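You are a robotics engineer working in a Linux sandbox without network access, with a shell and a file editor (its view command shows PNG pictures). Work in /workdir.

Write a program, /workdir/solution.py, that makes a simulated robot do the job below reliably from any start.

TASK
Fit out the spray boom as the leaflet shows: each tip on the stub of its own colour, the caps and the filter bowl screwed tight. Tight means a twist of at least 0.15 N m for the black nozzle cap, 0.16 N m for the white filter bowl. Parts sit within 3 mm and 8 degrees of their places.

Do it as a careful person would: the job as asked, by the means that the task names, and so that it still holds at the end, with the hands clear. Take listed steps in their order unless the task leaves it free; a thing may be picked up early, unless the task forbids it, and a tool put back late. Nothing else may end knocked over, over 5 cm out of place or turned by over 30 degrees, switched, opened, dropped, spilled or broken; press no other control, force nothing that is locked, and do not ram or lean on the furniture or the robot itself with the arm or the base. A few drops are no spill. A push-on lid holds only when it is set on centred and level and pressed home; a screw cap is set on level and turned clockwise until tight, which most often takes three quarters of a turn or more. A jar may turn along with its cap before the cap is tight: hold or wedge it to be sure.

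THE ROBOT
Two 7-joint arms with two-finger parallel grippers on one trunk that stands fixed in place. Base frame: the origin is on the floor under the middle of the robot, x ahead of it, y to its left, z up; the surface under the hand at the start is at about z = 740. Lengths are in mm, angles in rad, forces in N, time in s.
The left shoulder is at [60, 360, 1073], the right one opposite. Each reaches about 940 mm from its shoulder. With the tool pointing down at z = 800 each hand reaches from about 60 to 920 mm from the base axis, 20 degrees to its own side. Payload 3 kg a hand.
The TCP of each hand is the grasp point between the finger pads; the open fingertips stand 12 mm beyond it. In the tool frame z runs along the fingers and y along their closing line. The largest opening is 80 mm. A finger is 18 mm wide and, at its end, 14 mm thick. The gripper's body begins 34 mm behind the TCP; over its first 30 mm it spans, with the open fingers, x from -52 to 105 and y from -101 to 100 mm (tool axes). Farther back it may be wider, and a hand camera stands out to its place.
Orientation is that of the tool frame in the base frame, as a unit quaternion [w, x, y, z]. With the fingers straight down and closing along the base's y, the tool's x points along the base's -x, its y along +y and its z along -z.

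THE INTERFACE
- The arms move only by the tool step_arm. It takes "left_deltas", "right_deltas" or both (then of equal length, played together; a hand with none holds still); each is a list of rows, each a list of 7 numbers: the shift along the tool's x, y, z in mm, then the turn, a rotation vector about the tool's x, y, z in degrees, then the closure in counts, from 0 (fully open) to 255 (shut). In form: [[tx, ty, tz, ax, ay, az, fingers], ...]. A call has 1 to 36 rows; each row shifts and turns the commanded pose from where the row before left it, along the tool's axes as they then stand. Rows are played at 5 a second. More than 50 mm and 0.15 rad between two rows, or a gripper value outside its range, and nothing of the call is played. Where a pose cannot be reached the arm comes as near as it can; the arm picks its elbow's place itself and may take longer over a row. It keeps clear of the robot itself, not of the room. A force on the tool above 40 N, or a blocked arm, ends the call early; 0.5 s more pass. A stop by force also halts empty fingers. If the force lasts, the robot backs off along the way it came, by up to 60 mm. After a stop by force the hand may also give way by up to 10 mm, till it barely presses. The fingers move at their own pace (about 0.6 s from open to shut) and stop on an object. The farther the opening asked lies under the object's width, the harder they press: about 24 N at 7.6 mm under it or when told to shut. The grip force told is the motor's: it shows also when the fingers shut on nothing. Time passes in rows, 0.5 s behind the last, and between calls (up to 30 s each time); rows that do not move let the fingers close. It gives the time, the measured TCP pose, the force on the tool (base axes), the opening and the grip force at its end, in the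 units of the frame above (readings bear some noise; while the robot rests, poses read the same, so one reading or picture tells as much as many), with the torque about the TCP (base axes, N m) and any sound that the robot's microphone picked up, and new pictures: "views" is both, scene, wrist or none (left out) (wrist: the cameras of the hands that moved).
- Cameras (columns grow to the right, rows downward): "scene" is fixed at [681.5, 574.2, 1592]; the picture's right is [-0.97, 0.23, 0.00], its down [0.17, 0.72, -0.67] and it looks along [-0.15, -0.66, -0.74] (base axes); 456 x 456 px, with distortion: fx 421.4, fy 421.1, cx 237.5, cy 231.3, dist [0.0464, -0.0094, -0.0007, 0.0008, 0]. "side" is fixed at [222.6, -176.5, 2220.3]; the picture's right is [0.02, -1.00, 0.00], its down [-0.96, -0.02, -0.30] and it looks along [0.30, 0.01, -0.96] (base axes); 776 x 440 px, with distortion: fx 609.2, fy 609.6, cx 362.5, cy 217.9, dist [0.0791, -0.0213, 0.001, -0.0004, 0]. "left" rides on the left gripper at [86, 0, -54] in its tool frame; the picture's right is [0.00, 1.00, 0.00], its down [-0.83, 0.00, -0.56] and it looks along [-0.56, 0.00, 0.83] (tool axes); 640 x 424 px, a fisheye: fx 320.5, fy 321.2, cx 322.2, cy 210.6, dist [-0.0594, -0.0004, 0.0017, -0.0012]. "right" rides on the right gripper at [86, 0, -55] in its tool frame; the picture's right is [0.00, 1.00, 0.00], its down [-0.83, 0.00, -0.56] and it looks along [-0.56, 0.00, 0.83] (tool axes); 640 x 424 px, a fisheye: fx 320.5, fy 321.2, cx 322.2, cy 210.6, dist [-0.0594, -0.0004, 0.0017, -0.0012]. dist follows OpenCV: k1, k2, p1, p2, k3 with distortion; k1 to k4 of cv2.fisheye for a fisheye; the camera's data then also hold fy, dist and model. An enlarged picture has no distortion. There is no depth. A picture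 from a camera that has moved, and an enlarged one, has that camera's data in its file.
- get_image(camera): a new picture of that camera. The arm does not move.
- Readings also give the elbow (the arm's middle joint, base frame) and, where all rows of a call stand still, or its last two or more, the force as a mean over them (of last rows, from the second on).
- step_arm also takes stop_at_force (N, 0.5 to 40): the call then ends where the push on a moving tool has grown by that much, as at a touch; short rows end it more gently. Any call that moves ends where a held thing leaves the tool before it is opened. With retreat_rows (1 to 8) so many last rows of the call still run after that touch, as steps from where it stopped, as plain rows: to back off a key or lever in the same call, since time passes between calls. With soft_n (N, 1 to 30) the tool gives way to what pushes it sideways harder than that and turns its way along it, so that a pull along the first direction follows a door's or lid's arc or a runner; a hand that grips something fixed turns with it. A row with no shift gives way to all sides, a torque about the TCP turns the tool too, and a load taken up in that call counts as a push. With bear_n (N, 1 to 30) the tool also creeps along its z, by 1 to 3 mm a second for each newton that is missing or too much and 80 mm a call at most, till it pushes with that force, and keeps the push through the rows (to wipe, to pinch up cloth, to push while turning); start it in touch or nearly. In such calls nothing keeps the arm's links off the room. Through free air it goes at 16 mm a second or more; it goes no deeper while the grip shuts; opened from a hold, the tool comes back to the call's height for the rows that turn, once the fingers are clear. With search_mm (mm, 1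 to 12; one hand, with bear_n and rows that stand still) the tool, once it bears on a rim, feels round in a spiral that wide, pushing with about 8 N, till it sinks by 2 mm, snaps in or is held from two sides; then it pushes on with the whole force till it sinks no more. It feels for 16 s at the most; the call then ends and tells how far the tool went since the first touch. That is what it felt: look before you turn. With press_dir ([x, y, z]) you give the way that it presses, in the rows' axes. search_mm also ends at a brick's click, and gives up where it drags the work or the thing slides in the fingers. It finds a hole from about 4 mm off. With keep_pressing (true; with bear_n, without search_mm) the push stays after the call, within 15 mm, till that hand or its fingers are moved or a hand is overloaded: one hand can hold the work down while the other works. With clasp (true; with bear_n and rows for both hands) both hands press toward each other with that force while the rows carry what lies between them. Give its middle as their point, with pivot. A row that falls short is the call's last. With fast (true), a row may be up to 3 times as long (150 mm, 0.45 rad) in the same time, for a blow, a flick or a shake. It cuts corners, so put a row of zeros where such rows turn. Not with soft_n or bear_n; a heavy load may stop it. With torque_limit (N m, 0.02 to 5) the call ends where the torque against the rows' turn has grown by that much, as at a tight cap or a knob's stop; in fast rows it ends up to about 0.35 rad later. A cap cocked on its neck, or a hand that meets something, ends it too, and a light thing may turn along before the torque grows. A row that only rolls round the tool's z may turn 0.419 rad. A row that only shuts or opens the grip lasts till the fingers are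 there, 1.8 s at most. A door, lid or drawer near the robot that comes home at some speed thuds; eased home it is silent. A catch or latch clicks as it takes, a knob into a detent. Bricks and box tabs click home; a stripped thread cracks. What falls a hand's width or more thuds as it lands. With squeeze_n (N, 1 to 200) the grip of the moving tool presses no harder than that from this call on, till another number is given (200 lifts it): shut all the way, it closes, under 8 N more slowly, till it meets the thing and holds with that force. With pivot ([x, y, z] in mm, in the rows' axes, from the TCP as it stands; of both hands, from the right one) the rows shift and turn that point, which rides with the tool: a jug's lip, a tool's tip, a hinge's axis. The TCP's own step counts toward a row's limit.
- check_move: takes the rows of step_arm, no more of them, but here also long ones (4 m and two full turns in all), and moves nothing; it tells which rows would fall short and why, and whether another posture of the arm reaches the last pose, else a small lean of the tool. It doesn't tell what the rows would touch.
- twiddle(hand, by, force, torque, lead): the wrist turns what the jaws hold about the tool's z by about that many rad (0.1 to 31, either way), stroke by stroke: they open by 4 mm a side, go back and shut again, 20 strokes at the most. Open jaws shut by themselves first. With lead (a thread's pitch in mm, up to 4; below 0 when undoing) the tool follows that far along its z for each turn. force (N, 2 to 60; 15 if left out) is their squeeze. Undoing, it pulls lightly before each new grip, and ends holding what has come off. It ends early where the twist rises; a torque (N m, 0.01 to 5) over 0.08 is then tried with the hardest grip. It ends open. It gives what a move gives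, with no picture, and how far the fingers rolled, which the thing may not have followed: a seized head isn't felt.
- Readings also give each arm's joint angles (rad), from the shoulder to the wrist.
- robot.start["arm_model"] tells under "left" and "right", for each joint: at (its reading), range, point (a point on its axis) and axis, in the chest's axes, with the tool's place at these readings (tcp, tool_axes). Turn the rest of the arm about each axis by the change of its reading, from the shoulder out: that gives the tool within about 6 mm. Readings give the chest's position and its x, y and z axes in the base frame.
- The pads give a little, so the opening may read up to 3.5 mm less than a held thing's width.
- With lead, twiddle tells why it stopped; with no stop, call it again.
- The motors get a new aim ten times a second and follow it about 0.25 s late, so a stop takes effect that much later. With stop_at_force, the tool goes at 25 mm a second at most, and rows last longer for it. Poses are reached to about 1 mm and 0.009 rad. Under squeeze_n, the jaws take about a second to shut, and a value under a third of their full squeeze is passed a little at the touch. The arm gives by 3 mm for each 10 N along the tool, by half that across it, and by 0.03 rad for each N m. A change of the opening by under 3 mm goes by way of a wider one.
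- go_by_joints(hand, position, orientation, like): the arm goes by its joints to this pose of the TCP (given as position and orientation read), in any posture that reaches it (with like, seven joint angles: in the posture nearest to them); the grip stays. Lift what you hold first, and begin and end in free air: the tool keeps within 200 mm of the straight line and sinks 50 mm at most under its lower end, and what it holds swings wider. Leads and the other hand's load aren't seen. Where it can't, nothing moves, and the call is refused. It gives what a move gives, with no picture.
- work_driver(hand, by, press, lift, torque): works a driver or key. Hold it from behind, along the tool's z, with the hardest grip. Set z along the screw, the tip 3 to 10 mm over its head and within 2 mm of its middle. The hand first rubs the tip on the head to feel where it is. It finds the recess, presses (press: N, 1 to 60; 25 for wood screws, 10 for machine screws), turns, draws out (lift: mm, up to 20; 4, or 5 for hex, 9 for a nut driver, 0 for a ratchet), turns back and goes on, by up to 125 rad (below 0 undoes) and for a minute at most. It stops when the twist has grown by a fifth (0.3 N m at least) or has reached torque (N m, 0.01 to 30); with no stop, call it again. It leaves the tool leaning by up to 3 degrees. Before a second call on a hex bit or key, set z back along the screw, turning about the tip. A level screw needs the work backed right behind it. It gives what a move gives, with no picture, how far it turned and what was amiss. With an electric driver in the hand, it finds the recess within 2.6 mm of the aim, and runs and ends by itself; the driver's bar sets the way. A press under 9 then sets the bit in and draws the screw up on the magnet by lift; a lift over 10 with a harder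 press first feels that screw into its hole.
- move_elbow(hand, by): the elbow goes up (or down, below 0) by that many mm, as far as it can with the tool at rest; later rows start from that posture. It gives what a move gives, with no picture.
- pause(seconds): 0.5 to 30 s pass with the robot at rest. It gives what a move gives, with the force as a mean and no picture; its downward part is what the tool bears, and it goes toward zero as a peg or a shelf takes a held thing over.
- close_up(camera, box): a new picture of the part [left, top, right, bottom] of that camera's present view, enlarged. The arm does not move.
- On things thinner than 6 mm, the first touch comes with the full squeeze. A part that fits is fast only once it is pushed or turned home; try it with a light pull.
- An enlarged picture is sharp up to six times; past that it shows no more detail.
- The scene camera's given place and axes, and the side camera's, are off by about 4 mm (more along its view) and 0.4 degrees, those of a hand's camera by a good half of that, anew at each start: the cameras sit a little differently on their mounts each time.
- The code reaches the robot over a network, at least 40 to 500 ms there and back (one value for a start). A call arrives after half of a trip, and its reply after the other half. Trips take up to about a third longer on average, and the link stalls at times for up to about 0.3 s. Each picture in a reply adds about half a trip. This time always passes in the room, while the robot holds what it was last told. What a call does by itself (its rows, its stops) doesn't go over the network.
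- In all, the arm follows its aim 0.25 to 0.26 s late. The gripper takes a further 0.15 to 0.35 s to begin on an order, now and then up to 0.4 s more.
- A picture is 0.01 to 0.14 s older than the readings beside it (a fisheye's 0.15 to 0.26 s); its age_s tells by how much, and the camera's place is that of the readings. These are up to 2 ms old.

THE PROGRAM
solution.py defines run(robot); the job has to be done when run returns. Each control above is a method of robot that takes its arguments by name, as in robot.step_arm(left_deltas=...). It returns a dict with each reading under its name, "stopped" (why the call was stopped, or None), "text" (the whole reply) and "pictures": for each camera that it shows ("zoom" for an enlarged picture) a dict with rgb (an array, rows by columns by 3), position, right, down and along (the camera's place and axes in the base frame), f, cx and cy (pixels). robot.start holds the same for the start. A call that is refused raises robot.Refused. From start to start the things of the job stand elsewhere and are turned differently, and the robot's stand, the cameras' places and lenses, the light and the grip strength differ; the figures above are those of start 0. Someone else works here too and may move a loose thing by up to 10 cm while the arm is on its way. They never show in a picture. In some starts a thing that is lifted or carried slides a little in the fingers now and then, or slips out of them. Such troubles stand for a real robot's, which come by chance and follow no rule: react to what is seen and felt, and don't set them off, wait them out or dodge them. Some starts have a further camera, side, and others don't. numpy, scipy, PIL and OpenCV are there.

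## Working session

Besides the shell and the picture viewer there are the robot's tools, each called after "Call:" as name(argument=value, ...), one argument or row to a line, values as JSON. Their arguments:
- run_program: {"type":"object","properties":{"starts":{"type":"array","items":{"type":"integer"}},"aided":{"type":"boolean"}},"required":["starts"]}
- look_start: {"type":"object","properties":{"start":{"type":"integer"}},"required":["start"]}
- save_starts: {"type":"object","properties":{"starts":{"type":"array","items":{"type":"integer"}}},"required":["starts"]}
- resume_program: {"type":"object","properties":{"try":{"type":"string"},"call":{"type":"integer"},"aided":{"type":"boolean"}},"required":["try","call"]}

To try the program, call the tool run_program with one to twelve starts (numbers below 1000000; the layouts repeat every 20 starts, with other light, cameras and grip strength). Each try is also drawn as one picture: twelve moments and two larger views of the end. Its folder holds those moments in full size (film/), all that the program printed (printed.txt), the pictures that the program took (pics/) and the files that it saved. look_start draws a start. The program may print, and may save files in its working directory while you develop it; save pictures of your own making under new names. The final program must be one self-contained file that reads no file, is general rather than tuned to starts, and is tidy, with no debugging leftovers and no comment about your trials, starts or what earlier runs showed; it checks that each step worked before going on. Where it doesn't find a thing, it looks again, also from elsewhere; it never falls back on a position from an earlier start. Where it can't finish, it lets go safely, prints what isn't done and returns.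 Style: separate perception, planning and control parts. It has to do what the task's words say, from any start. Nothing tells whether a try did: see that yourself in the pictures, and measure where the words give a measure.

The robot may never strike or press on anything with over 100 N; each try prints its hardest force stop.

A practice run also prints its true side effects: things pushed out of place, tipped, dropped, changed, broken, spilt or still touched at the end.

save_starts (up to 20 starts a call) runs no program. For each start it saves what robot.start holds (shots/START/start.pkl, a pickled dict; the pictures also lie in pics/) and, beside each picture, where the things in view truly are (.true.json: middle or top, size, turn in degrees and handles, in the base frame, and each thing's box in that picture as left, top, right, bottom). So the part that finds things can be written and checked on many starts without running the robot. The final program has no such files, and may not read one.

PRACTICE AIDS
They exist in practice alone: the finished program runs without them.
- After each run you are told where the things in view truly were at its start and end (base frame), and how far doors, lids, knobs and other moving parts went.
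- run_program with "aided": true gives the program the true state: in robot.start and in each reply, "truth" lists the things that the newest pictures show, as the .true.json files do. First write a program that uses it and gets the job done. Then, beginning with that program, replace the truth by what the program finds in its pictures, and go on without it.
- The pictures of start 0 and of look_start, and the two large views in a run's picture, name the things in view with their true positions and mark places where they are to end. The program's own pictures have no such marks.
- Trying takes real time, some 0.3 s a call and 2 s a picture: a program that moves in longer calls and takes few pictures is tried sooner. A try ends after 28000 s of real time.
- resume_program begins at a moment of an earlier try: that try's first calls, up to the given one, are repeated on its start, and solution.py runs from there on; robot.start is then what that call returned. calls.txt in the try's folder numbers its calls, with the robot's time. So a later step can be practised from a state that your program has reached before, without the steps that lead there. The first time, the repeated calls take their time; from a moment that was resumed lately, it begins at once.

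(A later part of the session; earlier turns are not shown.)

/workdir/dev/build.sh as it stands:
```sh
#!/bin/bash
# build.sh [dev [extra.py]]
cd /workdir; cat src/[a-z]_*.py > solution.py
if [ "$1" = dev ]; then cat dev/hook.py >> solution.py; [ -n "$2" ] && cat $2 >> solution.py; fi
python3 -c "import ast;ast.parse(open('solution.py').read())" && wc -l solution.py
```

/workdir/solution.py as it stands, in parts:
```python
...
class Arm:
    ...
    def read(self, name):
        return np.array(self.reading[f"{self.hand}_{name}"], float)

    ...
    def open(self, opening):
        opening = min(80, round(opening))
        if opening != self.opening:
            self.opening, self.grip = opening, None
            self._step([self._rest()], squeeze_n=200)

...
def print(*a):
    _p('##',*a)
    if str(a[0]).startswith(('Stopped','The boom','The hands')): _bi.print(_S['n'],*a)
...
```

```bash
cd /workdir; cat src/c_planning.py
```

```text
# ======================================================================================
# Planning
# ======================================================================================

SHOULDERS = {"left": np.array([60.0, 360.0, 1073.0]), "right": np.array([60.0, -360.0, 1073.0])}
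WRIST_TURNS = {"left": (-182, 98), "right": (-98, 182)}
OVER_PARTS, OVER_BOOM = TABLE + 62, TABLE + 120
TOUCHING, ROOMY = 0.8, 8.0
TILTS = (0, -8, -14, -19, -24, -29, -33, 10, 20, 30, 38, 44, 49, 53)


@dataclass(frozen=True, eq=False)
class Aim:
    """A pose of a hand. At yaw and tilt 0 the fingers point down and the camera looks ahead;
    a tilt below 0 points the fingers ahead and lowers the camera."""
    position: np.ndarray
    yaw: float = 0.0
    tilt: float = 0.0

    @cached_property
    def axes(self):
        ahead, tilt = heading(self.yaw), np.radians(self.tilt)
        return np.column_stack([np.sin(tilt) * UP - np.cos(tilt) * ahead, heading(self.yaw + 90),
                                -np.sin(tilt) * ahead - np.cos(tilt) * UP])

    def place(self, points):
        return self.position + points @ self.axes.T

    def raised(self, by):
        return replace(self, position=self.position + by * UP)


HUBS = {"left": Aim(np.array([480.0, 150.0, 1000.0])), "right": Aim(np.array([480.0, -150.0, 1000.0]))}
PARKED = {"left": Aim(np.array([390.0, 450.0, 1000.0])), "right": Aim(np.array([400.0, -380.0, 1000.0]))}


def aim_with(own, point, yaw, tilt):
    """The aim that brings a point of the hand's own to a point on the bench."""
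    return Aim(point - Aim(np.zeros(3), yaw, tilt).place(own), yaw, tilt)


@dataclass(eq=False)
class Grip:
    """A part between the fingers; its pose is in the tool's frame."""
    kind: Kind
    pose: Pose
    width: float

    @property
    def pitch(self):
        """How far the part leans ahead when the hand is not tilted."""
        return bearing([-self.pose.axis[2], -self.pose.axis[0]])

    @property
    def hold(self):
        """How far over its foot the part is pinched."""
        return float(np.clip(((FINGERTIP - PAD) * UP - self.pose.foot) @ self.pose.axis, 3, self.kind.shape.height - 3))

    def hull(self):
        shape, across = self.kind.shape, np.cross(self.pose.axis, [0, 1, 0])
        return np.array([self.pose.at(height) + shape.radius * side for height in (0, shape.height)
                         for side in (across, -across, np.array([0, 1, 0]), np.array([0, -1, 0]))])


@dataclass(eq=False)
class Plan:
    """How to take a part, and where to let go of it: in its socket or, for now, on the table."""
    hand: str
    grip: Grip
    pick: Aim
    opening: float
    place: Aim
    direct: bool


# ---- The hand's shape and reach

def lattice(*spans, spacing=10):
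    ticks = [np.linspace(low, high, int(np.ceil((high - low) / spacing)) + 1) for low, high in spans]
    return np.array(list(product(*ticks)))


BODY = np.vstack([
    lattice((-21, 21), (-105, 105), (-33, -33)),
    *(lattice((x, x), (-105, 105), (z, z)) for half, z in ((25, -50), (29, -75), (33, -125)) for x in (-half, half)),
    lattice((-55, -30), (-19, 19), (-44, -44)), lattice((-55, -55), (-19, 19), (-85, -54)),
    *(lattice((x, x), (-15, 15), (z, z)) for x, z in ((73, -55), (80, -49), (90, -46), (101, -54), (112, -65), (112, -85))),
    lattice((35, 70), (-10, 10), (-70, -70)),
    [47 * heading(angle) + z * UP for angle in range(0, 360, 30) for z in (-100, -150)]])


@lru_cache(maxsize=None)
def hand_points(opening):
    """Points on the outside of the hand, in the tool's frame."""
    finger = np.vstack([lattice((-PAD, PAD), (opening / 2, opening / 2 + thickness), (z, z), spacing=7)
                        for z, thickness in ((FINGERTIP, 14), (3, 15), (-6, 18), (-15, 23), (-25, 27))])
    return np.vstack([finger, finger * [1, -1, 1], BODY])


def heights_at(tilts, points):
    """How far points of the hand are over the TCP, at each of some tilts."""
    return np.outer(np.sin(np.radians(tilts)), points[:, 0]) - np.outer(np.cos(np.radians(tilts)), points[:, 2])


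def wrist(hand, aim):
    """The two ends of the arm's wrist."""
    along = aim.axes[:, 2]
    flange = aim.position - 207 * along
    out = flange - SHOULDERS[hand]
    return np.array([flange, flange - 88 * unit(out - (out @ along) * along)])


def strain(hand, aim):
    """The cost of an aim near the end of the arm's reach; infinite beyond it."""
    flange, joint = wrist(hand, aim) - SHOULDERS[hand]
    stretch, turn = np.linalg.norm(joint), aim.yaw - bearing(flange)
    low, high = WRIST_TURNS[hand]
    if not (265 < stretch < 708 and low < turn < high):
        return np.inf
    return max(0, stretch - 675) / 15 + max(0, low + 25 - turn, turn - high + 25) / 25


def within_reach(hand, point, tilt):
    """A quick test, on the generous side, whether a hand with a tilt may get to a point."""
    return np.linalg.norm((point - SHOULDERS[hand])[:2]) < 810 + 3.2 * abs(tilt)


def room(bench, blocks, hand, aim, points, margin=0.0):
    """How much room a hand has. Heights are known well, so they count five times."""
    points = np.vstack([aim.place(points), wrist(hand, aim)])
    radii = np.r_[np.zeros(len(points) - 2), 60, 60] + margin
    bottoms = points[:, 2] - radii
    least = min((bench.from_screens(points) - radii).min() - 6, 5 * (bottoms.min() - TABLE) - 2)
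    blocks = blocks[beside(aim.position[None], blocks)[0] < 130 + 3 * abs(aim.tilt)]
    low = bottoms < blocks[:, 6].max(initial=0) + 3
    gaps = np.maximum(beside(points[low], blocks) - radii[low, None], 5 * (bottoms[low, None] - blocks[:, 6]) - 2)
    return float(gaps.min(initial=least))


def crowding(gap):
    return np.inf if gap < TOUCHING else 0.5 * max(0.0, ROOMY - gap) + 2 * max(0.0, 4 - gap)


def lifted(aim, points, height):
    """The aim, raised if need be till all of the hand is over a height."""
    return aim.raised(max(0.0, height - aim.place(points)[:, 2].min()))


def hidden(blocks, eye, target, radius):
    """Whether a block stands between a camera and a thing."""
    line = target + np.arange(radius + 6, 150, 4)[:, None] * unit(eye - target)
    return bool(((beside(line, blocks) < 0.6 * radius) & (line[:, 2:] < blocks[:, 6])).any())


# ---- Choosing

def ranked(options, rest):
    """Yield (cost, result), cheapest first, from (cost, option)s.

    rest(option) gives the rest of the cost and the result; it is asked only when it can matter.
    """
    queue = [(cost, number, False, option) for number, (cost, option) in enumerate(options) if cost < np.inf]
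    heapq.heapify(queue)
    while queue:
        cost, number, complete, option = heapq.heappop(queue)
        if complete:
            yield cost, option
            continue
        more, result = rest(option)
        if more < np.inf:
            heapq.heappush(queue, (cost + more, number, True, result))


def best(choices):
    return next(choices, (np.inf, None))


def between(start, end, step, turn):
    """Even steps from one aim to another."""
    shift, yaw, tilt = end.position - start.position, end.yaw - start.yaw, end.tilt - start.tilt
    count = int(np.ceil(max(np.linalg.norm(shift) / step, np.hypot(yaw, tilt) / turn, 1)))
    return [Aim(start.position + share * shift, start.yaw + share * yaw, start.tilt + share * tilt)
            for share in np.arange(1, count + 1) / count]


def plan_route(bench, hand, start, end, points):
    """The corners of a way from one aim to another: up, across through free air, and down."""
    blocks = bench.obstacles()

    def at_hub(aim):
        position = np.r_[HUBS[hand].position[:2], aim.position[2]]
        facing = bearing(position - SHOULDERS[hand])
        return Aim(position, facing + np.clip(aim.yaw - facing, *np.multiply(WRIST_TURNS[hand], 0.9)))

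    def fault(corners):
        aims = [aim for leg in zip(corners, corners[1:]) for aim in between(*leg, 15, 8)]
        if any(strain(hand, aim) == np.inf or aim.place(points)[:, 2].min() < OVER_PARTS - 3 for aim in aims[:-1]):
            return np.inf, None
        gap = min(room(bench, blocks, hand, aim, points, margin=8) for aim in aims)
        return (np.inf if gap < TOUCHING - 8 else max(0.0, ROOMY - gap)), corners

    options = []
    for cost, height in enumerate((OVER_PARTS, OVER_BOOM, OVER_BOOM + 40)):
        first, last = lifted(start, points, height), lifted(end, points, height)
        options += [(cost, [first, last]),
                    (cost + 1.5, [first, replace(last, position=first.position), last]),
                    (cost + 1.5, [first, replace(first, position=last.position), last]),
                    (cost + 2.5, [first, *(lifted(at_hub(aim), points, height) for aim in (first, last)), last])]
    _, corners = best(ranked(options, fault))
    if corners is None:
        raise Stuck(f"there is no free way for the {hand} hand")
    return [*corners, end]


def plan_looks(bench, hand, target, distance, down, yaw=0.0, tilt=0.0, thing=None, radius=12.0):
    """Aims, best first, that show a target at a distance and so far down from the picture's middle."""
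    blocks, others = bench.obstacles(), bench.obstacles(thing)
    points, ray = hand_points(80), heading(down)[:2] @ CAMERA_AXES[[2, 1]]

    def rest(option):
        turn, tip, farther = option
        aim = aim_with(CAMERA + farther * distance * ray, target, yaw + turn, tilt + tip)
        cost = strain(hand, aim)
        if cost == np.inf or aim.place(points)[:, 2].min() < OVER_PARTS:
            return np.inf, None
        cost += crowding(room(bench, blocks, hand, aim, points, margin=8))
        return cost + 8 * (thing is not None and hidden(others, aim.place(CAMERA), target, radius)), aim

    options = product(range(-240, 241, 20), range(-40, 31, 10), (1.0, 1.2, 1.5))
    return ranked([(abs(turn) / 50 + abs(tip) / 8 + 5 * (farther - 1), (turn, tip, farther))
                   for turn, tip, farther in options if -45 <= tilt + tip <= 45], rest)


def grips_on(part):
    """The ways to hold a part, as (cost, grip, tilt, yaws)."""
    shape, pose = part.kind.shape, part.pose
    upright, lying = pose.lean < 10, 10 <= pose.lean <= 170
    for facing, tilt in product((bearing(pose.axis), bearing(pose.axis) + 180) if lying else (0.0,), TILTS):
        corner = PAD * (np.cos(np.radians(tilt)) + abs(np.sin(np.radians(tilt))))
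        yaws = facing + (np.array([-360, 0, 360]) if lying else np.arange(-240, 241, 15))
        if upright:
            centres = [(abs(tilt) / 12 + 3 * choice + abs(aside) / 2, pose.at(hold + corner) + aside * heading(facing))
                       for choice, hold in enumerate(shape.holds) for aside in (0, -4, 4, -6.5, 6.5)]
        else:
            centres = [(abs(tilt) / 40, pose.at(height)) for height in np.arange(-6, shape.height + 10, 2.0)]
        grips = []
        for cost, centre in centres:
            centre[2] = max(centre[2], part.floor + 2 + corner)
            aim = lifted(aim_with((FINGERTIP - PAD) * UP, centre, facing, tilt), BODY, TABLE + 2)
            held = Pose((pose.foot - aim.position) @ aim.axes, pose.axis @ aim.axes)
            x, _, z = held.at(shape.levels[:, None]).T
            covered = (np.abs(x) < PAD - 0.5) & (np.abs(z - FINGERTIP + PAD) < PAD - 0.5)
            radius = shape.girths[covered].max(initial=0) if upright else shape.radius
            contact = 0.5 * (covered & (shape.girths > radius - 0.7)).sum()
            if contact >= 3.5 and held.foot[2] - shape.depth(held.axis) > -30:
                grip = Grip(part.kind, held, 2 * radius)
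                grips.append((cost + 0.6 * max(0, 6.5 - contact) + (0 if upright else setting_down(grip)[0]), grip))
        for cost, grip in grips if upright else sorted(grips, key=lambda option: option[0])[:3]:
            yield cost, grip, tilt, yaws


def plan_pick(bench, blocks, hand, part, grip, tilt, yaws, present):
    """The best (cost, (aim, opening)) to get a grip."""
    def rest(yaw):
        aim = aim_with(grip.pose.foot, part.pose.foot, yaw, tilt)
        cost, openings = strain(hand, aim), []
        for extra, slack in ((2.5, 4), (1, 8), (0, 14)):
            opening = round(grip.width + slack)
            if cost < np.inf and all(earlier < np.inf for earlier, _ in openings):
                openings.append((extra + crowding(room(bench, blocks, hand, aim, hand_points(opening))), opening))
        tight, opening = min(openings, default=(np.inf, None))
        failures = sum(np.linalg.norm(aim.position - old.position) < 20 and abs(wrap(yaw - old.yaw)) < 25
                       and abs(tilt - old.tilt) < 9 for old in bench.failed)
        return cost + tight + 3 * failures, (aim, opening)

    natural = bearing(part.pose.foot - SHOULDERS[hand]) / 2
    return best(ranked([(abs(yaw - natural) / 120 + abs(yaw - present) / 240, yaw) for yaw in yaws], rest))


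def plan_insertion(bench, hand, grip, socket, present):
    """The best (cost, aim) with a held part upright and as deep in its socket as the fingers allow."""
    kind, blocks, points = grip.kind, bench.obstacles(socket), hand_points(round(grip.width + 7))
    from_foot = Aim(np.zeros(3), 0, -grip.pitch).place(hand_points(round(grip.width)) - grip.pose.foot)
    on_mouth = np.hypot(from_foot[:, 0], from_foot[:, 1]) < socket.radius + 1
    depth = max(kind.seat - 1, 1.2 - from_foot[on_mouth, 2].min(initial=np.inf))
    if depth > kind.guided - 0.5:
        return np.inf, None

    def rest(yaw):
        aim = aim_with(grip.pose.foot, socket.mouth + depth * UP, yaw, -grip.pitch)
        cost = strain(hand, aim)
        return cost + (crowding(room(bench, blocks, hand, aim, points) + 1) if cost < np.inf else 0), aim

    natural = bearing(socket.mouth - SHOULDERS[hand]) / 2
    yaws = [present, *range(-240, 241, 15)]
    return best(ranked([(abs(yaw - natural) / 120 + abs(yaw - present) / 240, yaw) for yaw in yaws], rest))


def setting_down(grip):
    """(cost, tilt, height of the foot) for letting go of a part so that it comes to stand, or nearer to it."""
    shape, tilts = grip.kind.shape, np.r_[np.clip(-grip.pitch, -54, 54), np.arange(-54.0, 54.1, 1.5)]
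    leans = np.abs(wrap(grip.pitch + tilts))
    rests = heights_at(leans, shape.section[:, [0, 0, 1]]).max(1)
    falls = np.maximum(0, 2 - rests - heights_at(tilts, hand_points(0) - grip.pose.foot).min(1))
    costs = np.where(leans < shape.rights_from, 7 * leans / shape.rights_from, 14 + leans / 10) + 6 * falls / shape.radius
    k = costs.argmin()
    return costs[k], tilts[k], rests[k] + falls[k]


def free_spots(bench, blocks, shared):
    """Places on the bare table with room around them, as (cost, point); shared ones suit both hands."""
    gaps = beside(bench.bare, blocks).min(1)
    inside = np.array([bench.from_edge(point) for point in bench.bare])
    nearer, farther = np.sort([np.linalg.norm((bench.bare - point)[:, :2], axis=1) for point in SHOULDERS.values()], 0)
    costs = np.maximum(0, (70 if shared else 130) - gaps) / 20 + np.maximum(0, 130 - inside) / 25
    costs += np.maximum(0, 150 - bench.from_screens(bench.bare)) / 20 + np.maximum(0, nearer - 600) / 30
    costs += np.maximum(0, farther - 620) / (25 if shared else 150)
    spots = []
    for k in np.argsort(costs):
        if len(spots) < 10 and gaps[k] > 25 and all(np.linalg.norm(bench.bare[k] - spot) > 45 for _, spot in spots):
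            spots.append((costs[k] - costs.min(), bench.bare[k]))
    return spots


def plan_setting_down(bench, blocks, spots, hand, grip, present):
    """The best (cost, aim) for leaving a held part on the table.

    A part that may come to lie gets room for the tilted hand that is to stand it up.
    """
    _, tilt, height = setting_down(grip)
    points, lean = hand_points(round(grip.width + 8)), wrap(grip.pitch + tilt)

    def rest(option):
        spot, yaw = option
        aim = aim_with(grip.pose.foot, spot + height * UP, yaw, tilt)
        cost = strain(hand, aim)
        if cost < np.inf:
            cost += crowding(room(bench, blocks, hand, aim, points))
        if cost < np.inf and abs(lean) > grip.kind.shape.rights_from:
            later = [Aim(spot + 34 * UP, yaw + 180 * (lean < 0) + turn, 50) for turn in (-360, 0, 360)]
            cost += min(10, crowding(room(bench, blocks, hand, later[0], points, margin=15))
                        + min(strain(other, aim) for other in SHOULDERS for aim in later))
        return cost, aim

    return best(ranked([(cost + abs(yaw - bearing(spot - SHOULDERS[hand])) / 120 + abs(yaw - present) / 240, (spot, yaw))
                        for cost, spot in spots for yaw in range(-220, 221, 20)], rest))


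def plan_moves(bench, part, socket, hands):
    """Plans, best first, that bring a part into a socket or, with no socket, upright to a free spot.

    hands gives for each hand that may be used its present yaw and the cost of using it.
    """
    blocks = bench.obstacles(part)
    spots = [] if socket else free_spots(bench, blocks, shared=part.pose.lean < 10)

    def rest(option):
        hand, grip, tilt, yaws = option
        if not all(within_reach(hand, point, tilt) for point in [part.middle] + ([socket.mouth] if socket else [])):
            return np.inf, None
        taking, pick = plan_pick(bench, blocks, hand, part, grip, tilt, yaws, hands[hand][0])
        if pick is None:
            return np.inf, None
        if socket:
            leaving, place = plan_insertion(bench, hand, grip, socket, pick[0].yaw)
        else:
            leaving, place = plan_setting_down(bench, blocks, spots, hand, grip, pick[0].yaw)
        return taking + leaving, Plan(hand, grip, *pick, place, socket is not None)

    return ranked([(cost + extra, (hand, grip, tilt, yaws))
                   for cost, grip, tilt, yaws in grips_on(part) for hand, (_, extra) in hands.items()], rest)


def plan_transfers(bench, part, socket, hands):
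    """Plans for a part, best first: straight into its socket if it stands upright, else by way of the table."""
    direct = plan_moves(bench, part, socket, hands) if part.pose.lean < 10 else ()
    relayed = ((cost + 9, plan) for cost, plan in plan_moves(bench, part, None, hands))
    return (plan for _, plan in heapq.merge(direct, relayed, key=lambda choice: choice[0]))


def plan_drags(bench, part, hands):
    """Ways, best first, to drag a part into the open with the shut fingertips on its top, as (hand, aim, shift)."""
    blocks, points = bench.obstacles(part), hand_points(0)
    walls, top = blocks[blocks[:, 6] > part.floor + 2], np.r_[part.middle[:2], block_of(part)[6]]
    shifts = []
    for shift in (35 * heading(angle) for angle in range(0, 360, 15)):
        way = top + np.linspace(0, 1, 10)[:, None] * shift
        gaps = np.minimum(beside(way, walls).min(1), bench.from_screens(way) - 30)
        if gaps.min() > min(gaps[0] - 0.5, part.kind.shape.radius + 2) and bench.from_edge(way[-1]) > 30:
            shifts.append(((gaps[0] - gaps[-1]) / 5 + 3 * (bench.floor_at(way[-1], -8) < part.floor - 2), shift))

    def rest(option):
        hand, yaw, tilt, own, shift = option
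        aim = aim_with(own, top, yaw, tilt)
        aims = [aim, *between(aim, replace(aim, position=aim.position + shift), 12, 1)]
        cost = max(strain(hand, aims[0]), strain(hand, aims[-1]))
        if cost < np.inf:
            cost += crowding(min(room(bench, blocks, hand, step, points) for step in aims))
        return cost, (hand, aim, shift)

    options = product(hands, range(-240, 241, 10), (0, -8, -14, -20, 10, 20), (0, -6.5, 6.5), (0, -11, 11),
                      sorted(shifts, key=lambda option: option[0])[:3])
    return (drag for _, drag in ranked(
        [(cost + hands[hand][1] + abs(yaw) / 120 + abs(tilt) / 3 + (abs(x) + abs(y)) / 10,
          (hand, yaw, tilt, np.array([x, y, FINGERTIP]), shift)) for hand, yaw, tilt, x, y, (cost, shift) in options], rest))


def plan_pairing(bench, tasks, hands):
    """Of the open (kind, socket)s of a step and the parts for them, the pair to do next."""
    parts = [part for part in bench.parts if any(part.kind is kind for kind, _ in tasks)]
    costs = np.full((len(parts), len(tasks)), 1000.0)
    for (row, part), (column, (kind, socket)) in product(enumerate(parts), enumerate(tasks)):
        if part.kind is kind:
            direct = best(plan_moves(bench, part, socket, hands))[0] if part.pose.lean < 10 else np.inf
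            costs[row, column] = min(direct, 20) + np.linalg.norm(part.middle - socket.mouth) / 400
    row, column = min(zip(*linear_sum_assignment(costs)), key=lambda pair: costs[pair])
    return parts[row], tasks[column][1]


def plan_regrasp(kind, socket, rise, hands):
    """The (hand, aim) for holding from above a part whose foot is so far over the mouth of its socket."""
    height = rise + kind.shape.holds[0]
    if kind.shape.radius < socket.radius:
        height = max(height, 1.5)
    position = socket.mouth + (height + FINGERTIP) * UP
    options = []
    for hand, (_, extra) in hands.items():
        aim = Aim(position, bearing(position - SHOULDERS[hand]))
        options.append((extra + 3 * strain(hand, aim), hand, aim))
    cost, hand, aim = min(options, key=lambda option: option[0])
    if cost == np.inf:
        raise Trouble(f"no hand reaches over the {socket.name} socket")
    return hand, aim


def survey_targets(bench):
    """Points to look at so that all of the table within reach is seen, for each hand in turn."""
    right = bench.place(0, bench.wall)[1]
    columns = np.linspace(right + 130, max(right + 1100, 440), 6)
    for hand, side in (("left", columns[3:]), ("right", columns[2::-1])):
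        for row, x in enumerate((470, 660, 830)):
            for y in side[::1 if row % 2 == 0 else -1]:
                yield hand, np.array([x, y, TABLE])
```

```bash
cd /workdir; cat src/d_control.py
```

```text
# ======================================================================================
# Control
# ======================================================================================

class Arm:
    """One arm with its gripper and camera. It keeps track of the pose that it has commanded."""

    SQUEEZE = 18.0      # N
    WIDE = (172, 0, 472, 300)

    def __init__(self, robot, hand):
        self.robot, self.hand, self.reading = robot, hand, robot.start
        self.lens = robot.start["pictures"][hand]
        self.posture = self.read("joint angles").tolist()
        self.mount, self.tint, self.grip = np.zeros(6), None, None
        self.opening = round(min(80.0, float(self.read("opening"))))
        self.resume()

    def read(self, name):
        return np.array(self.reading[f"{self.hand}_{name}"], float)

    def measured(self):
        w, x, y, z = self.read("orientation")
        return self.read("position"), Rotation.from_quat([x, y, z, w]).as_matrix()

    def resume(self):
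        """Go on from the measured pose."""
        position, self.axes = self.measured()
        middle = bearing(position - SHOULDERS[self.hand]) + np.mean(WRIST_TURNS[self.hand])
        yaw = middle + wrap(bearing(self.axes[:, 1]) - 90 - middle)
        along = self.axes[:, 2]
        self.aim = Aim(position, yaw, bearing([-along[2], -along @ heading(yaw)]))

    def points(self):
        """The outside of the hand and of what it holds, in the tool's frame."""
        if self.grip is None:
            return hand_points(self.opening)
        return np.vstack([hand_points(round(self.grip.width)), self.grip.hull()])

    # ---- Moving

    def _rest(self):
        return [0.0] * 6 + [round(255 * (1 - self.opening / 80))]

    def _rows(self, corners, step, turn, rests=1):
        rows, aim, axes = [], self.aim, self.axes
        for corner in corners:
            for after in between(aim, corner, step, turn):
                turned = Rotation.from_matrix(axes.T @ after.axes).as_rotvec(degrees=True)
                rows.append([*map(float, np.r_[(after.position - aim.position) @ axes, turned]), self._rest()[6]])
                aim, axes = after, after.axes
            rows += [self._rest()] * rests
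        return rows

    def _step(self, rows, **options):
        self.reading = self.robot.step_arm(**{f"{self.hand}_deltas": rows}, **options)
        return self.reading["stopped"]

    def can(self, corners):
        """Whether the arm reaches all the way through some aims."""
        try:
            reply = self.robot.check_move(**{f"{self.hand}_deltas": self._rows(corners, 250, 40, rests=0)})
        except self.robot.Refused:
            return False
        return "fall short" not in reply["text"]

    def follow(self, corners, step=45.0, **options):
        """Move through some aims; return whether the hand got to the last."""
        rows, goal, stopped = self._rows(corners, step, 7.5), corners[-1], None
        while rows and not stopped:
            stopped, rows = self._step(rows[:36], **options), rows[36:]
        if not stopped and np.linalg.norm(self.read("position") - goal.position) > 2.5:
            stopped = self._step([self._rest()] * 2)
        position, axes = self.measured()
        shift, turn = position - goal.position, Rotation.from_matrix(goal.axes.T @ axes).as_rotvec()
        there = not stopped and np.linalg.norm(shift) < 6 and np.linalg.norm(turn) < 0.05
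        if there:
            self.aim = replace(goal, position=goal.position + 0.3 * shift)
            self.axes = goal.axes @ Rotation.from_rotvec(0.3 * turn).as_matrix()
        else:
            self.resume()
        if self.grip is not None and self.read("opening") < 0.4 * self.grip.width:
            lost, self.grip = self.grip.kind, None
            raise Dropped(f"the {lost.name} has left the fingers", position)
        return there

    def go(self, corners, step=45.0):
        """Move through free air."""
        if self.follow(corners, step):
            return
        if self.reading["stopped"]:
            raise Trouble(f"the {self.hand} hand was stopped: {self.reading['stopped']}")
        raise Stuck(f"the {self.hand} arm fell short")

    def unwind(self):
        """Rise into free air and take up the posture that the arm had at first."""
        hub = HUBS[self.hand]
        self.follow([lifted(self.aim, self.points(), OVER_BOOM + 70)], 15)
        if self.aim.place(self.points())[:, 2].min() < OVER_BOOM:
            raise Trouble(f"the {self.hand} hand does not get up")
        self.follow([replace(self.aim, position=hub.position)])
        x, y, z, w = Rotation.from_matrix(hub.axes).as_quat().tolist()
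        with suppress(self.robot.Refused):
            self.reading = self.robot.go_by_joints(
                hand=self.hand, position=hub.position.tolist(), orientation=[w, x, y, z], like=self.posture)
        self.resume()

    def settle(self, aim, own=np.zeros(3), step=10.0):
        """Move to an aim and correct, till a point of the hand is within the arm's precision of its place."""
        for _ in range(6):
            self.go([aim], step)
            position, axes = self.measured()
            miss = position + axes @ own - aim.place(own)
            if np.hypot(miss[0], miss[1]) < 0.5 and abs(miss[2]) < 0.8:
                break

    def lower(self, aim, step, force):
        """Move straight and slowly, till there or till a touch."""
        start, way = self.aim.position, unit(aim.position - self.aim.position)
        if not self.follow([aim], step, stop_at_force=force):
            on_line = start + way * (way @ (self.read("position") - start))
            if np.linalg.norm(on_line - self.read("position")) < 3:
                self.aim, self.axes = replace(aim, position=on_line), aim.axes

    # ---- Gripping

    def open(self, opening):
        opening = min(80, round(opening))
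        if opening != self.opening:
            self.opening, self.grip = opening, None
            self._step([self._rest()], squeeze_n=200)

    def close(self, kind, pose, width):
        """Shut the fingers on a part; return whether they hold something of its width."""
        self.opening = 0
        self._step([self._rest()], squeeze_n=self.SQUEEZE)
        if -4 < self.read("opening") - width < 2.5:
            self.note_grip(kind, pose, width)
        return self.grip is not None

    def note_grip(self, kind, pose, width):
        """Enter where a part is in the fingers, which centre it and set it square between them."""
        position, axes = self.measured()
        middle, axis = (pose.at(kind.shape.height / 2) - position) @ axes, unit(pose.axis @ axes * [1, 0, 1])
        self.grip = Grip(kind, Pose(middle * [1, 0, 1] - axis * kind.shape.height / 2, axis), width)

    def held_pose(self):
        position, axes = self.measured()
        return Pose(position + axes @ self.grip.pose.foot, axes @ self.grip.pose.axis)

    def twist(self, by, torque):
        """Screw a part on, and rise from it; return how far the fingers rolled (rad) and whether it got stiff."""
        start = self.aim
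        reply = self.reading = self.robot.twiddle(hand=self.hand, by=by, force=15, torque=torque, lead=LEAD)
        self.opening = round(min(80.0, float(self.read("opening"))))
        self.resume()
        self.follow([self.aim.raised(25), start.raised(25)], 8)
        return abs(reply["fingers rolled"]), "torque" in (reply["stopped"] or "")

    # ---- Looking

    def view(self, box=None):
        """A part of the camera's picture, enlarged, or else all of it."""
        if box is None:
            return View(self.robot.get_image(camera=self.hand)["pictures"][self.hand], self.mount)
        return View(self.robot.close_up(camera=self.hand, box=[int(edge) for edge in box])["pictures"]["zoom"], self.mount)

    def view_of(self, point, radius):
        """An enlarged picture of what is within a radius of a point."""
        position, axes = self.measured()
        local = CAMERA_AXES @ ((point - position) @ axes - CAMERA)
        half = np.clip(self.lens["f"] * radius / np.linalg.norm(local), 54, 150)
        middle = np.clip(pixels(self.lens, local), half, np.array(self.lens["rgb"].shape[1::-1]) - half)
        return self.view([*(middle - half), *(middle + half)])

    def with_masks(self, view):
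        return view, colour_masks(view, self.tint)
```

```bash
cd /workdir; cat src/e_job.py
```

```text
# ======================================================================================
# The job
# ======================================================================================

class Job:
    def __init__(self, robot):
        self.arms = {hand: Arm(robot, hand) for hand in SHOULDERS}
        self.active = "left"
        self.bench = None
        self.todo = [task for step in STEPS for task in step]

    def loose(self, name):
        """How many parts of a kind are not on the boom yet."""
        return sum(kind == name and KINDS[kind] not in self.bench.sockets[socket].fitted for kind, socket in self.todo)

    # ---- Getting about

    def hands(self):
        """For each hand its yaw and the cost of using it."""
        return {hand: (arm.aim.yaw, 0.0 if hand == self.active else 1.0) for hand, arm in self.arms.items()}

    def use(self, hand):
        """The arm of a hand, with the other one out of its way."""
        for arm in self.arms.values():
            if arm.hand != hand:
                self.park(arm)
        self.active = hand
        return self.arms[hand]

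    def park(self, arm):
        if np.linalg.norm(arm.aim.position - PARKED[arm.hand].position) > 20:
            self.travel(arm, PARKED[arm.hand])

    def travel(self, arm, aim):
        """Go to an aim through free air; from a fresh posture, if the present one does not get there."""
        try:
            arm.go(plan_route(self.bench, arm.hand, arm.aim, aim, arm.points()))
        except Stuck:
            arm.unwind()
            arm.go(plan_route(self.bench, arm.hand, arm.aim, aim, arm.points()))

    def can_travel(self, arm, *aims):
        try:
            legs = [plan_route(self.bench, arm.hand, *leg, arm.points()) for leg in zip((arm.aim, *aims), aims)]
        except Stuck:
            return False
        return arm.can([corner for leg in legs for corner in leg])

    def face(self, hands, target, distance, down, **wishes):
        """Bring one of some hands to where it has a good view of a target; return its arm."""
        def looks(hand):
            yaw, extra = hands[hand]
            return ((cost + extra, hand, aim) for cost, aim in plan_looks(self.bench, hand, target, distance, down, yaw, **wishes))

        for _ in range(2):
            for _, hand, aim in islice(heapq.merge(*map(looks, hands), key=lambda look: look[0]), 8):
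                arm = self.use(hand)
                if self.can_travel(arm, aim):
                    self.travel(arm, aim)
                    return arm
            self.arms[self.active].unwind()
        raise Trouble("no hand gets to where it could see")

    # ---- Getting to know the bench

    def find_boom(self):
        """From high up, find the stubs and the wall."""
        for x, left, right in ((480, 200, -330), (400, 100, -260), (560, 260, -300)):
            pictures, whole = [], []
            for hand, y in (("right", right), ("left", left)):
                self.arms[hand].follow([replace(self.arms[hand].aim, position=np.array([x, y, 1150.0]))])
            for hand, inward in (("right", 140), ("left", -140)):
                arm = self.arms[hand]
                view = arm.view(Arm.WIDE)
                arm.tint = table_tint(view)
                pictures += map(arm.with_masks, (view, arm.view(np.add(Arm.WIDE, [inward, 0, inward, 0]))))
                whole.append(arm.with_masks(arm.view()))
            try:
                self.bench = Bench(find_stubs(pictures))
            except Trouble as trouble:
                print(f"Looking again: {trouble}")
                continue
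            self.bench.wall = find_wall(whole + pictures, self.bench)
            return
        raise Trouble("the boom is not in sight")

    def calibrate(self):
        """Look at the sockets from several sides, to learn exactly where they and the cameras are."""
        sockets = sorted(self.bench.sockets.values(), key=lambda socket: -socket.mouth[1])
        sightings = []
        for hand, (outer, inner, neck), side in (("right", sockets[:1:-1], 1), ("left", sockets[:3], -1)):
            for socket, yaw, tilt, distance, down in (
                    (outer, 0, 0, 260, -5), (outer, -70, 0, 135, 8), (outer, 0, 0, 135, 8),
                    (inner, 0, 25, 135, 8), (inner, 0, -15, 135, 14), (inner, 70, 0, 135, 8), (inner, 150, 0, 135, 8),
                    (neck, 60, 0, 150, 3), (neck, 0, 0, 150, 3)):
                with suppress(Trouble):
                    arm = self.face({hand: (side * yaw, 0)}, socket.mouth, distance, down, tilt=tilt)
                    sightings.append((hand, socket, arm.view_of(socket.mouth - 15 * UP, 38)))
        mounts, _ = calibrate(sightings, sockets)
        for hand, mount in mounts.items():
            self.arms[hand].mount = mount

    def survey(self, yaw=0.0):
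        """Look over all of the table for the boards, the leaflet and the loose parts."""
        pictures = []
        for hand, target in survey_targets(self.bench):
            with suppress(Trouble):
                arm = self.face({hand: (yaw, 0)}, target, 355, -11)
                pictures.append(arm.with_masks(arm.view(Arm.WIDE)))
        map_bench(pictures, self.bench)
        found = merge_parts([part for picture in pictures for part in find_parts(*picture, self.bench)])
        self.bench.parts = [part for name in KINDS
                            for part in [part for part in found if part.kind.name == name][:self.loose(name)]]

    def note_parts(self, arm):
        """Add the parts in a hand's view that are not known yet."""
        for part in merge_parts(find_parts(*arm.with_masks(arm.view(Arm.WIDE)), self.bench)):
            if part.score > 0.5 and self.loose(part.kind.name) and not any(map(part.overlaps, self.bench.parts)):
                self.bench.parts.append(part)

    def look_around(self, point):
        self.note_parts(self.face({hand: (0, extra) for hand, (_, extra) in self.hands().items()},
                                  np.r_[point[:2], TABLE], 340, -11))

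    def lacking(self, names):
        return [name for name in names if sum(part.kind.name == name for part in self.bench.parts) < self.loose(name)]

    def find_missing(self, names):
        for yaw in (0, -50, 50):
            if self.lacking(names):
                print(f"Looking for: {', '.join(self.lacking(names))}")
                self.survey(yaw)
        if self.lacking(names):
            raise Hopeless(f"not found: {', '.join(self.lacking(names))}")

    # ---- Taking and leaving parts

    def sight(self, hands, part):
        """Look closely at a part and its neighbours; return whether it is as it was thought to be."""
        shape = part.kind.shape
        arm = self.face(hands, part.middle, 150 + shape.height / 2, 3, thing=part, radius=shape.radius)
        view, masks = arm.with_masks(arm.view_of(part.middle, 14 + np.hypot(shape.radius, shape.height / 2)))
        seen = locate(view, self.bench, part.kind, part.middle, 9)
        if seen.score < 0.42 or not coloured(view, masks, seen):
            print(f"The {part.kind.name} is not where it was")
            self.bench.parts.remove(part)
            self.bench.doubted.append(part)
            self.look_around(part.middle)
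            return False
        same = abs(seen.pose.lean - part.pose.lean) < 10
        part.pose, part.score = seen.pose, seen.score
        self.note_parts(arm)
        return same

    def pick(self, arm, part, plan):
        arm.open(plan.opening)
        above = lifted(plan.pick.raised(15), arm.points(), OVER_PARTS)
        self.travel(arm, above)
        arm.lower(plan.pick, 5, 5)
        if np.linalg.norm(arm.read("position") - plan.pick.position) < 2.5:
            arm.settle(plan.pick)
            if arm.close(part.kind, part.pose, plan.grip.width):
                self.bench.parts.remove(part)
                arm.go([plan.pick.raised(24)], 8)
                return
        self.bench.failed.append(plan.pick)
        arm.open(plan.opening)
        arm.go([above], 15)
        raise Trouble(f"the fingers did not get hold of the {part.kind.name}")

    def drag(self, part):
        """Draw a part away from whatever leaves the fingers no room."""
        for hand, aim, shift in islice(plan_drags(self.bench, part, self.hands()), 8):
            arm = self.use(hand)
            arm.open(0)
            if self.can_travel(arm, aim):
                break
        else:
            raise Trouble(f"there is no way to take the {part.kind.name}")
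        print(f"Dragging the {part.kind.name} into the open")
        self.travel(arm, aim.raised(25))
        arm.settle(aim.raised(10))
        arm.lower(aim.raised(-2), 1.5, 3)
        arm.follow([replace(arm.aim, position=arm.aim.position + shift)], 2, bear_n=4)
        arm.follow([arm.aim.raised(24)], 8)
        self.bench.parts.remove(part)
        self.look_around(part.middle + shift)

    def check_grip(self, arm):
        """See where the part is in the fingers; return whether it is near where it was thought to be."""
        grip, expected = arm.grip, arm.held_pose()
        shape = grip.kind.shape
        view = arm.view_of(expected.at(shape.height / 2), 12 + np.hypot(shape.radius, shape.height / 2))
        pose, score = locate_held(view, shape, expected, arm.axes[:, 1], grip.hold)
        if score < 0.3:
            raise Trouble(f"the {grip.kind.name} is not clear in the fingers")
        arm.note_grip(grip.kind, pose, grip.width)
        return np.linalg.norm(arm.grip.pose.foot - grip.pose.foot) < 3 and abs(arm.grip.pitch - grip.pitch) < 4

    def let_go(self, arm):
        arm.open(arm.grip.width + 8)
        arm.go([arm.aim.raised(24)], 8)

    def set_down(self, arm, shared=False, look=True):
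        """Leave the held part on a free spot of the table, upright if the grip allows."""
        bench, blocks = self.bench, self.bench.obstacles()
        spots = free_spots(bench, blocks, shared)
        for _ in range(3):
            _, place = plan_setting_down(bench, blocks, spots, arm.hand, arm.grip, arm.aim.yaw)
            if place is None:
                raise Trouble("there is no room to put a part down")
            self.travel(arm, place.raised(30))
            if not look or self.check_grip(arm):
                break
        arm.lower(place.raised(12), 5, 3)
        arm.lower(place.raised(-0.7), 1.5, 3)
        kind, pose = arm.grip.kind, arm.held_pose()
        self.let_go(arm)
        if look and pose.lean < kind.shape.rights_from:
            bench.parts.append(Part(kind, resting(kind.shape, pose.foot, TABLE)))
        else:
            self.look_around(pose.foot)

    # ---- Fitting

    def insert(self, arm, socket):
        """Put the held part in or on a socket and let go of it."""
        kind = arm.grip.kind

        def aim_at(height=None):
            _, place = plan_insertion(self.bench, arm.hand, arm.grip, socket, arm.aim.yaw)
            if place is None:
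                raise Trouble(f"the {kind.name} cannot be put in as it is held")
            foot = place.place(arm.grip.pose.foot)
            return place if height is None else place.raised(socket.mouth[2] + height - foot[2])

        for ahead, left, force in ((0, 0, 4), (0, 0, 8), (1, 0, 8), (-1, 0, 8), (0, 1, 8), (0, -1, 8)):
            for _ in range(3):
                self.travel(arm, aim_at(kind.meets + 16))
                if self.check_grip(arm):
                    break
            offset = ahead * heading(arm.aim.yaw) + left * heading(arm.aim.yaw + 90)
            near, place = (replace(aim, position=aim.position + offset) for aim in (aim_at(kind.meets + 3), aim_at()))
            arm.settle(near, arm.grip.pose.foot)
            arm.lower(place, 2.5, force)
            if arm.held_pose().foot[2] - socket.mouth[2] < kind.guided:
                socket.fitted.add(kind)
                return self.let_go(arm)
            print(f"The {kind.name} catches on the {socket.name} socket")
            arm.go([near.raised(8)], 8)
        raise Trouble(f"the {kind.name} does not go into the {socket.name} socket")

    def inspect(self, kind, socket, highest):
        """How far the foot of a part is over the mouth of its socket; None if it is not seen upright there.

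        A part that seems to be higher than it should is looked at from other sides too.
        """
        target, rises = socket.mouth + max(0.0, kind.seat + kind.shape.height / 2) * UP, []
        for turn in (0, 50, -100):
            hands = {hand: (yaw + turn, extra) for hand, (yaw, extra) in self.hands().items()}
            arm = self.face(hands, target, 135 + kind.shape.height, 2, thing=socket)
            rise = locate_fitted(arm.view_of(target, 14 + 0.7 * kind.shape.height), kind, socket)
            if rise is not None:
                rises.append(rise)
                if rise < highest:
                    break
        return min(rises, default=None)

    def over_fitted(self, kind, socket, rise):
        """Bring open fingers, pointing down, around a part on its socket; return their arm."""
        hand, aim = plan_regrasp(kind, socket, rise, self.hands())
        arm = self.use(hand)
        arm.open(2 * kind.shape.radius + 16)
        self.travel(arm, aim.raised(25))
        arm.lower(aim, 5, 5)
        if np.linalg.norm(arm.read("position") - aim.position) < 2.5:
            arm.settle(aim)
        return arm

    def seat(self, kind, socket):
        """See that a part which was let go sits as it should; if not, take it and put it in anew."""
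        for _ in range(3):
            rise = self.inspect(kind, socket, kind.seat + 2.5)
            if rise is not None and rise < kind.seat + 2.5:
                return
            print(f"The {kind.name} does not sit right on the {socket.name} socket")
            rise = kind.seat + 2 if rise is None else rise
            arm = self.over_fitted(kind, socket, rise)
            socket.fitted.remove(kind)
            if not arm.close(kind, Pose(socket.mouth + rise * UP), 2 * kind.shape.radius):
                arm.open(2 * kind.shape.radius + 16)
                raise Dropped(f"the {kind.name} is not on the {socket.name} socket", socket.mouth)
            self.insert(arm, socket)
        raise Trouble(f"the {kind.name} will not sit on the {socket.name} socket")

    def tighten(self, kind, socket):
        """Screw a part down till it takes well over the twist that is asked for, and see that it is home."""
        for torque in TWISTS:
            rise = max(kind.tight, kind.seat - socket.turned * LEAD / (2 * np.pi))
            rolled, stiff = self.over_fitted(kind, socket, rise).twist(12, torque)
            socket.turned += rolled
            if stiff:
                run_down = socket.turned > 0.75 * (kind.seat - kind.tight) * 2 * np.pi / LEAD
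                rise = self.inspect(kind, socket, kind.tight + 2.5)
                if run_down if rise is None else rise < kind.tight + 2.5:
                    return
        raise Hopeless(f"the {kind.name} on the {socket.name} socket does not screw down")

    def complete(self, kind, socket):
        """Make sure of a part that has been let go on its socket."""
        if not socket.turned:
            self.seat(kind, socket)
        if kind.tight is not None:
            self.tighten(kind, socket)
        self.todo.remove((kind.name, socket.name))
        self.bench.parts = [part for part in self.bench.parts if self.loose(part.kind.name)]
        print(f"Fitted: {kind.name} on the {socket.name} socket")

    def fetch(self, tasks):
        """Bring one part to its socket, or nearer to it."""
        self.find_missing({kind.name for kind, _ in tasks})
        part, socket = plan_pairing(self.bench, tasks, self.hands())
        plan = next(plan_transfers(self.bench, part, socket, self.hands()), None)
        if plan is None:
            if self.sight(self.hands(), part):
                self.drag(part)
            return
        if not self.sight({plan.hand: (plan.pick.yaw, 0)}, part):
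            return
        arm = self.arms[plan.hand]
        for plan in islice(plan_transfers(self.bench, part, socket, {arm.hand: (arm.aim.yaw, 0)}), 8):
            if self.can_travel(arm, plan.pick, plan.place):
                break
            self.bench.failed.append(plan.pick)
        else:
            raise Trouble(f"the {arm.hand} hand cannot take the {part.kind.name}")
        self.pick(arm, part, plan)
        if plan.direct:
            self.insert(arm, socket)
        else:
            self.set_down(arm, shared=part.pose.lean < 10)

    def recover(self, trouble):
        """Bring the hand at work into the open and empty it, and look for a part that has fallen."""
        arm = self.arms[self.active]
        arm.unwind()
        if arm.grip is not None:
            self.set_down(arm, look=False)
        if isinstance(trouble, Dropped):
            self.look_around(trouble.position)

    def do(self, step):
        trouble, troubles = None, 0
        for _ in range(60):
            tasks = [(KINDS[kind], self.bench.sockets[socket]) for kind, socket in step if (kind, socket) in self.todo]
            if not tasks:
                return
            try:
                if trouble is not None:
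                    self.recover(trouble)
                    trouble = None
                begun = [(kind, socket) for kind, socket in tasks if kind in socket.fitted]
                if begun:
                    self.complete(*begun[0])
                else:
                    self.fetch(tasks)
            except Hopeless:
                raise
            except Trouble as new:
                print(f"Trouble: {new}")
                trouble, troubles = new, troubles + 1
                if troubles > 12:
                    break
        raise Trouble("too many things went wrong")

    def finish(self):
        """Put down what is held and take the hands away."""
        for arm in sorted(self.arms.values(), key=lambda arm: arm.hand != self.active):
            if self.bench is not None:
                if arm.grip is not None:
                    self.set_down(arm, look=False)
                self.park(arm)


def run(robot):
    job = Job(robot)
    try:
        job.find_boom()
        job.calibrate()
        job.survey()
        for step in STEPS:
            job.do(step)
    except (Trouble, robot.Refused) as trouble:
        print(f"Stopped: {trouble}")
    try:
        job.finish()
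    except (Trouble, robot.Refused) as trouble:
        print(f"The hands are not put away: {trouble}")
    for kind, socket in job.todo:
        print(f"Not done: {kind} on the {socket} socket")
    if not job.todo:
        print("The boom is fitted out")
```

```bash
cd /workdir; dev/build.sh; python3 - <<'E'
import ast,re,collections
src=open('solution.py').read()
t=ast.parse(src)
words=collections.Counter(re.findall(r'[A-Za-z_][A-Za-z_0-9]*',src))
for n in ast.walk(t):
    names=[]
    if isinstance(n,(ast.FunctionDef,ast.ClassDef)): names=[n.name]
    elif isinstance(n,ast.Name) and isinstance(n.ctx,ast.Store): names=[n.id]
    elif isinstance(n,ast.alias): names=[n.asname or n.name]
    elif isinstance(n,ast.Attribute) and isinstance(n.ctx,ast.Store): names=[n.attr]
    for x in names:
        if words[x]<2: print('once',x,getattr(n,'lineno',0))
for f in ast.walk(t):
    if isinstance(f,ast.FunctionDef):
        st={n.id for n in ast.walk(f) if isinstance(n,ast.Name) and isinstance(n.ctx,ast.Store)}|{a.arg for a in f.args.args}
        ld={n.id for n in ast.walk(f) if isinstance(n,ast.Name) and isinstance(n.ctx,ast.Load)}
        u=st-ld-{'_','self'}
        if u: print('unused',f.name,u)
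print([ (i+1,len(l)) for i,l in enumerate(src.split('\n')) if len(l)>120])
E
grep -n -i -E "truth|open\(|pickle|start [0-9]|trial|debug" solution.py | head -20; tail -5 solution.py
```

```text
1807 solution.py
once run 1790
[(111, 123), (183, 122), (527, 123), (561, 126), (868, 124), (1086, 122), (1126, 121), (1186, 125), (1392, 123), (1458, 131)]
1353:    def open(self, opening):
1561:        arm.open(plan.opening)
1572:        arm.open(plan.opening)
1580:            arm.open(0)
1606:        arm.open(arm.grip.width + 8)
1678:        arm.open(2 * kind.shape.radius + 16)
1696:                arm.open(2 * kind.shape.radius + 16)
        print(f"The hands are not put away: {trouble}")
    for kind, socket in job.todo:
        print(f"Not done: {kind} on the {socket} socket")
    if not job.todo:
        print("The boom is fitted out")
```

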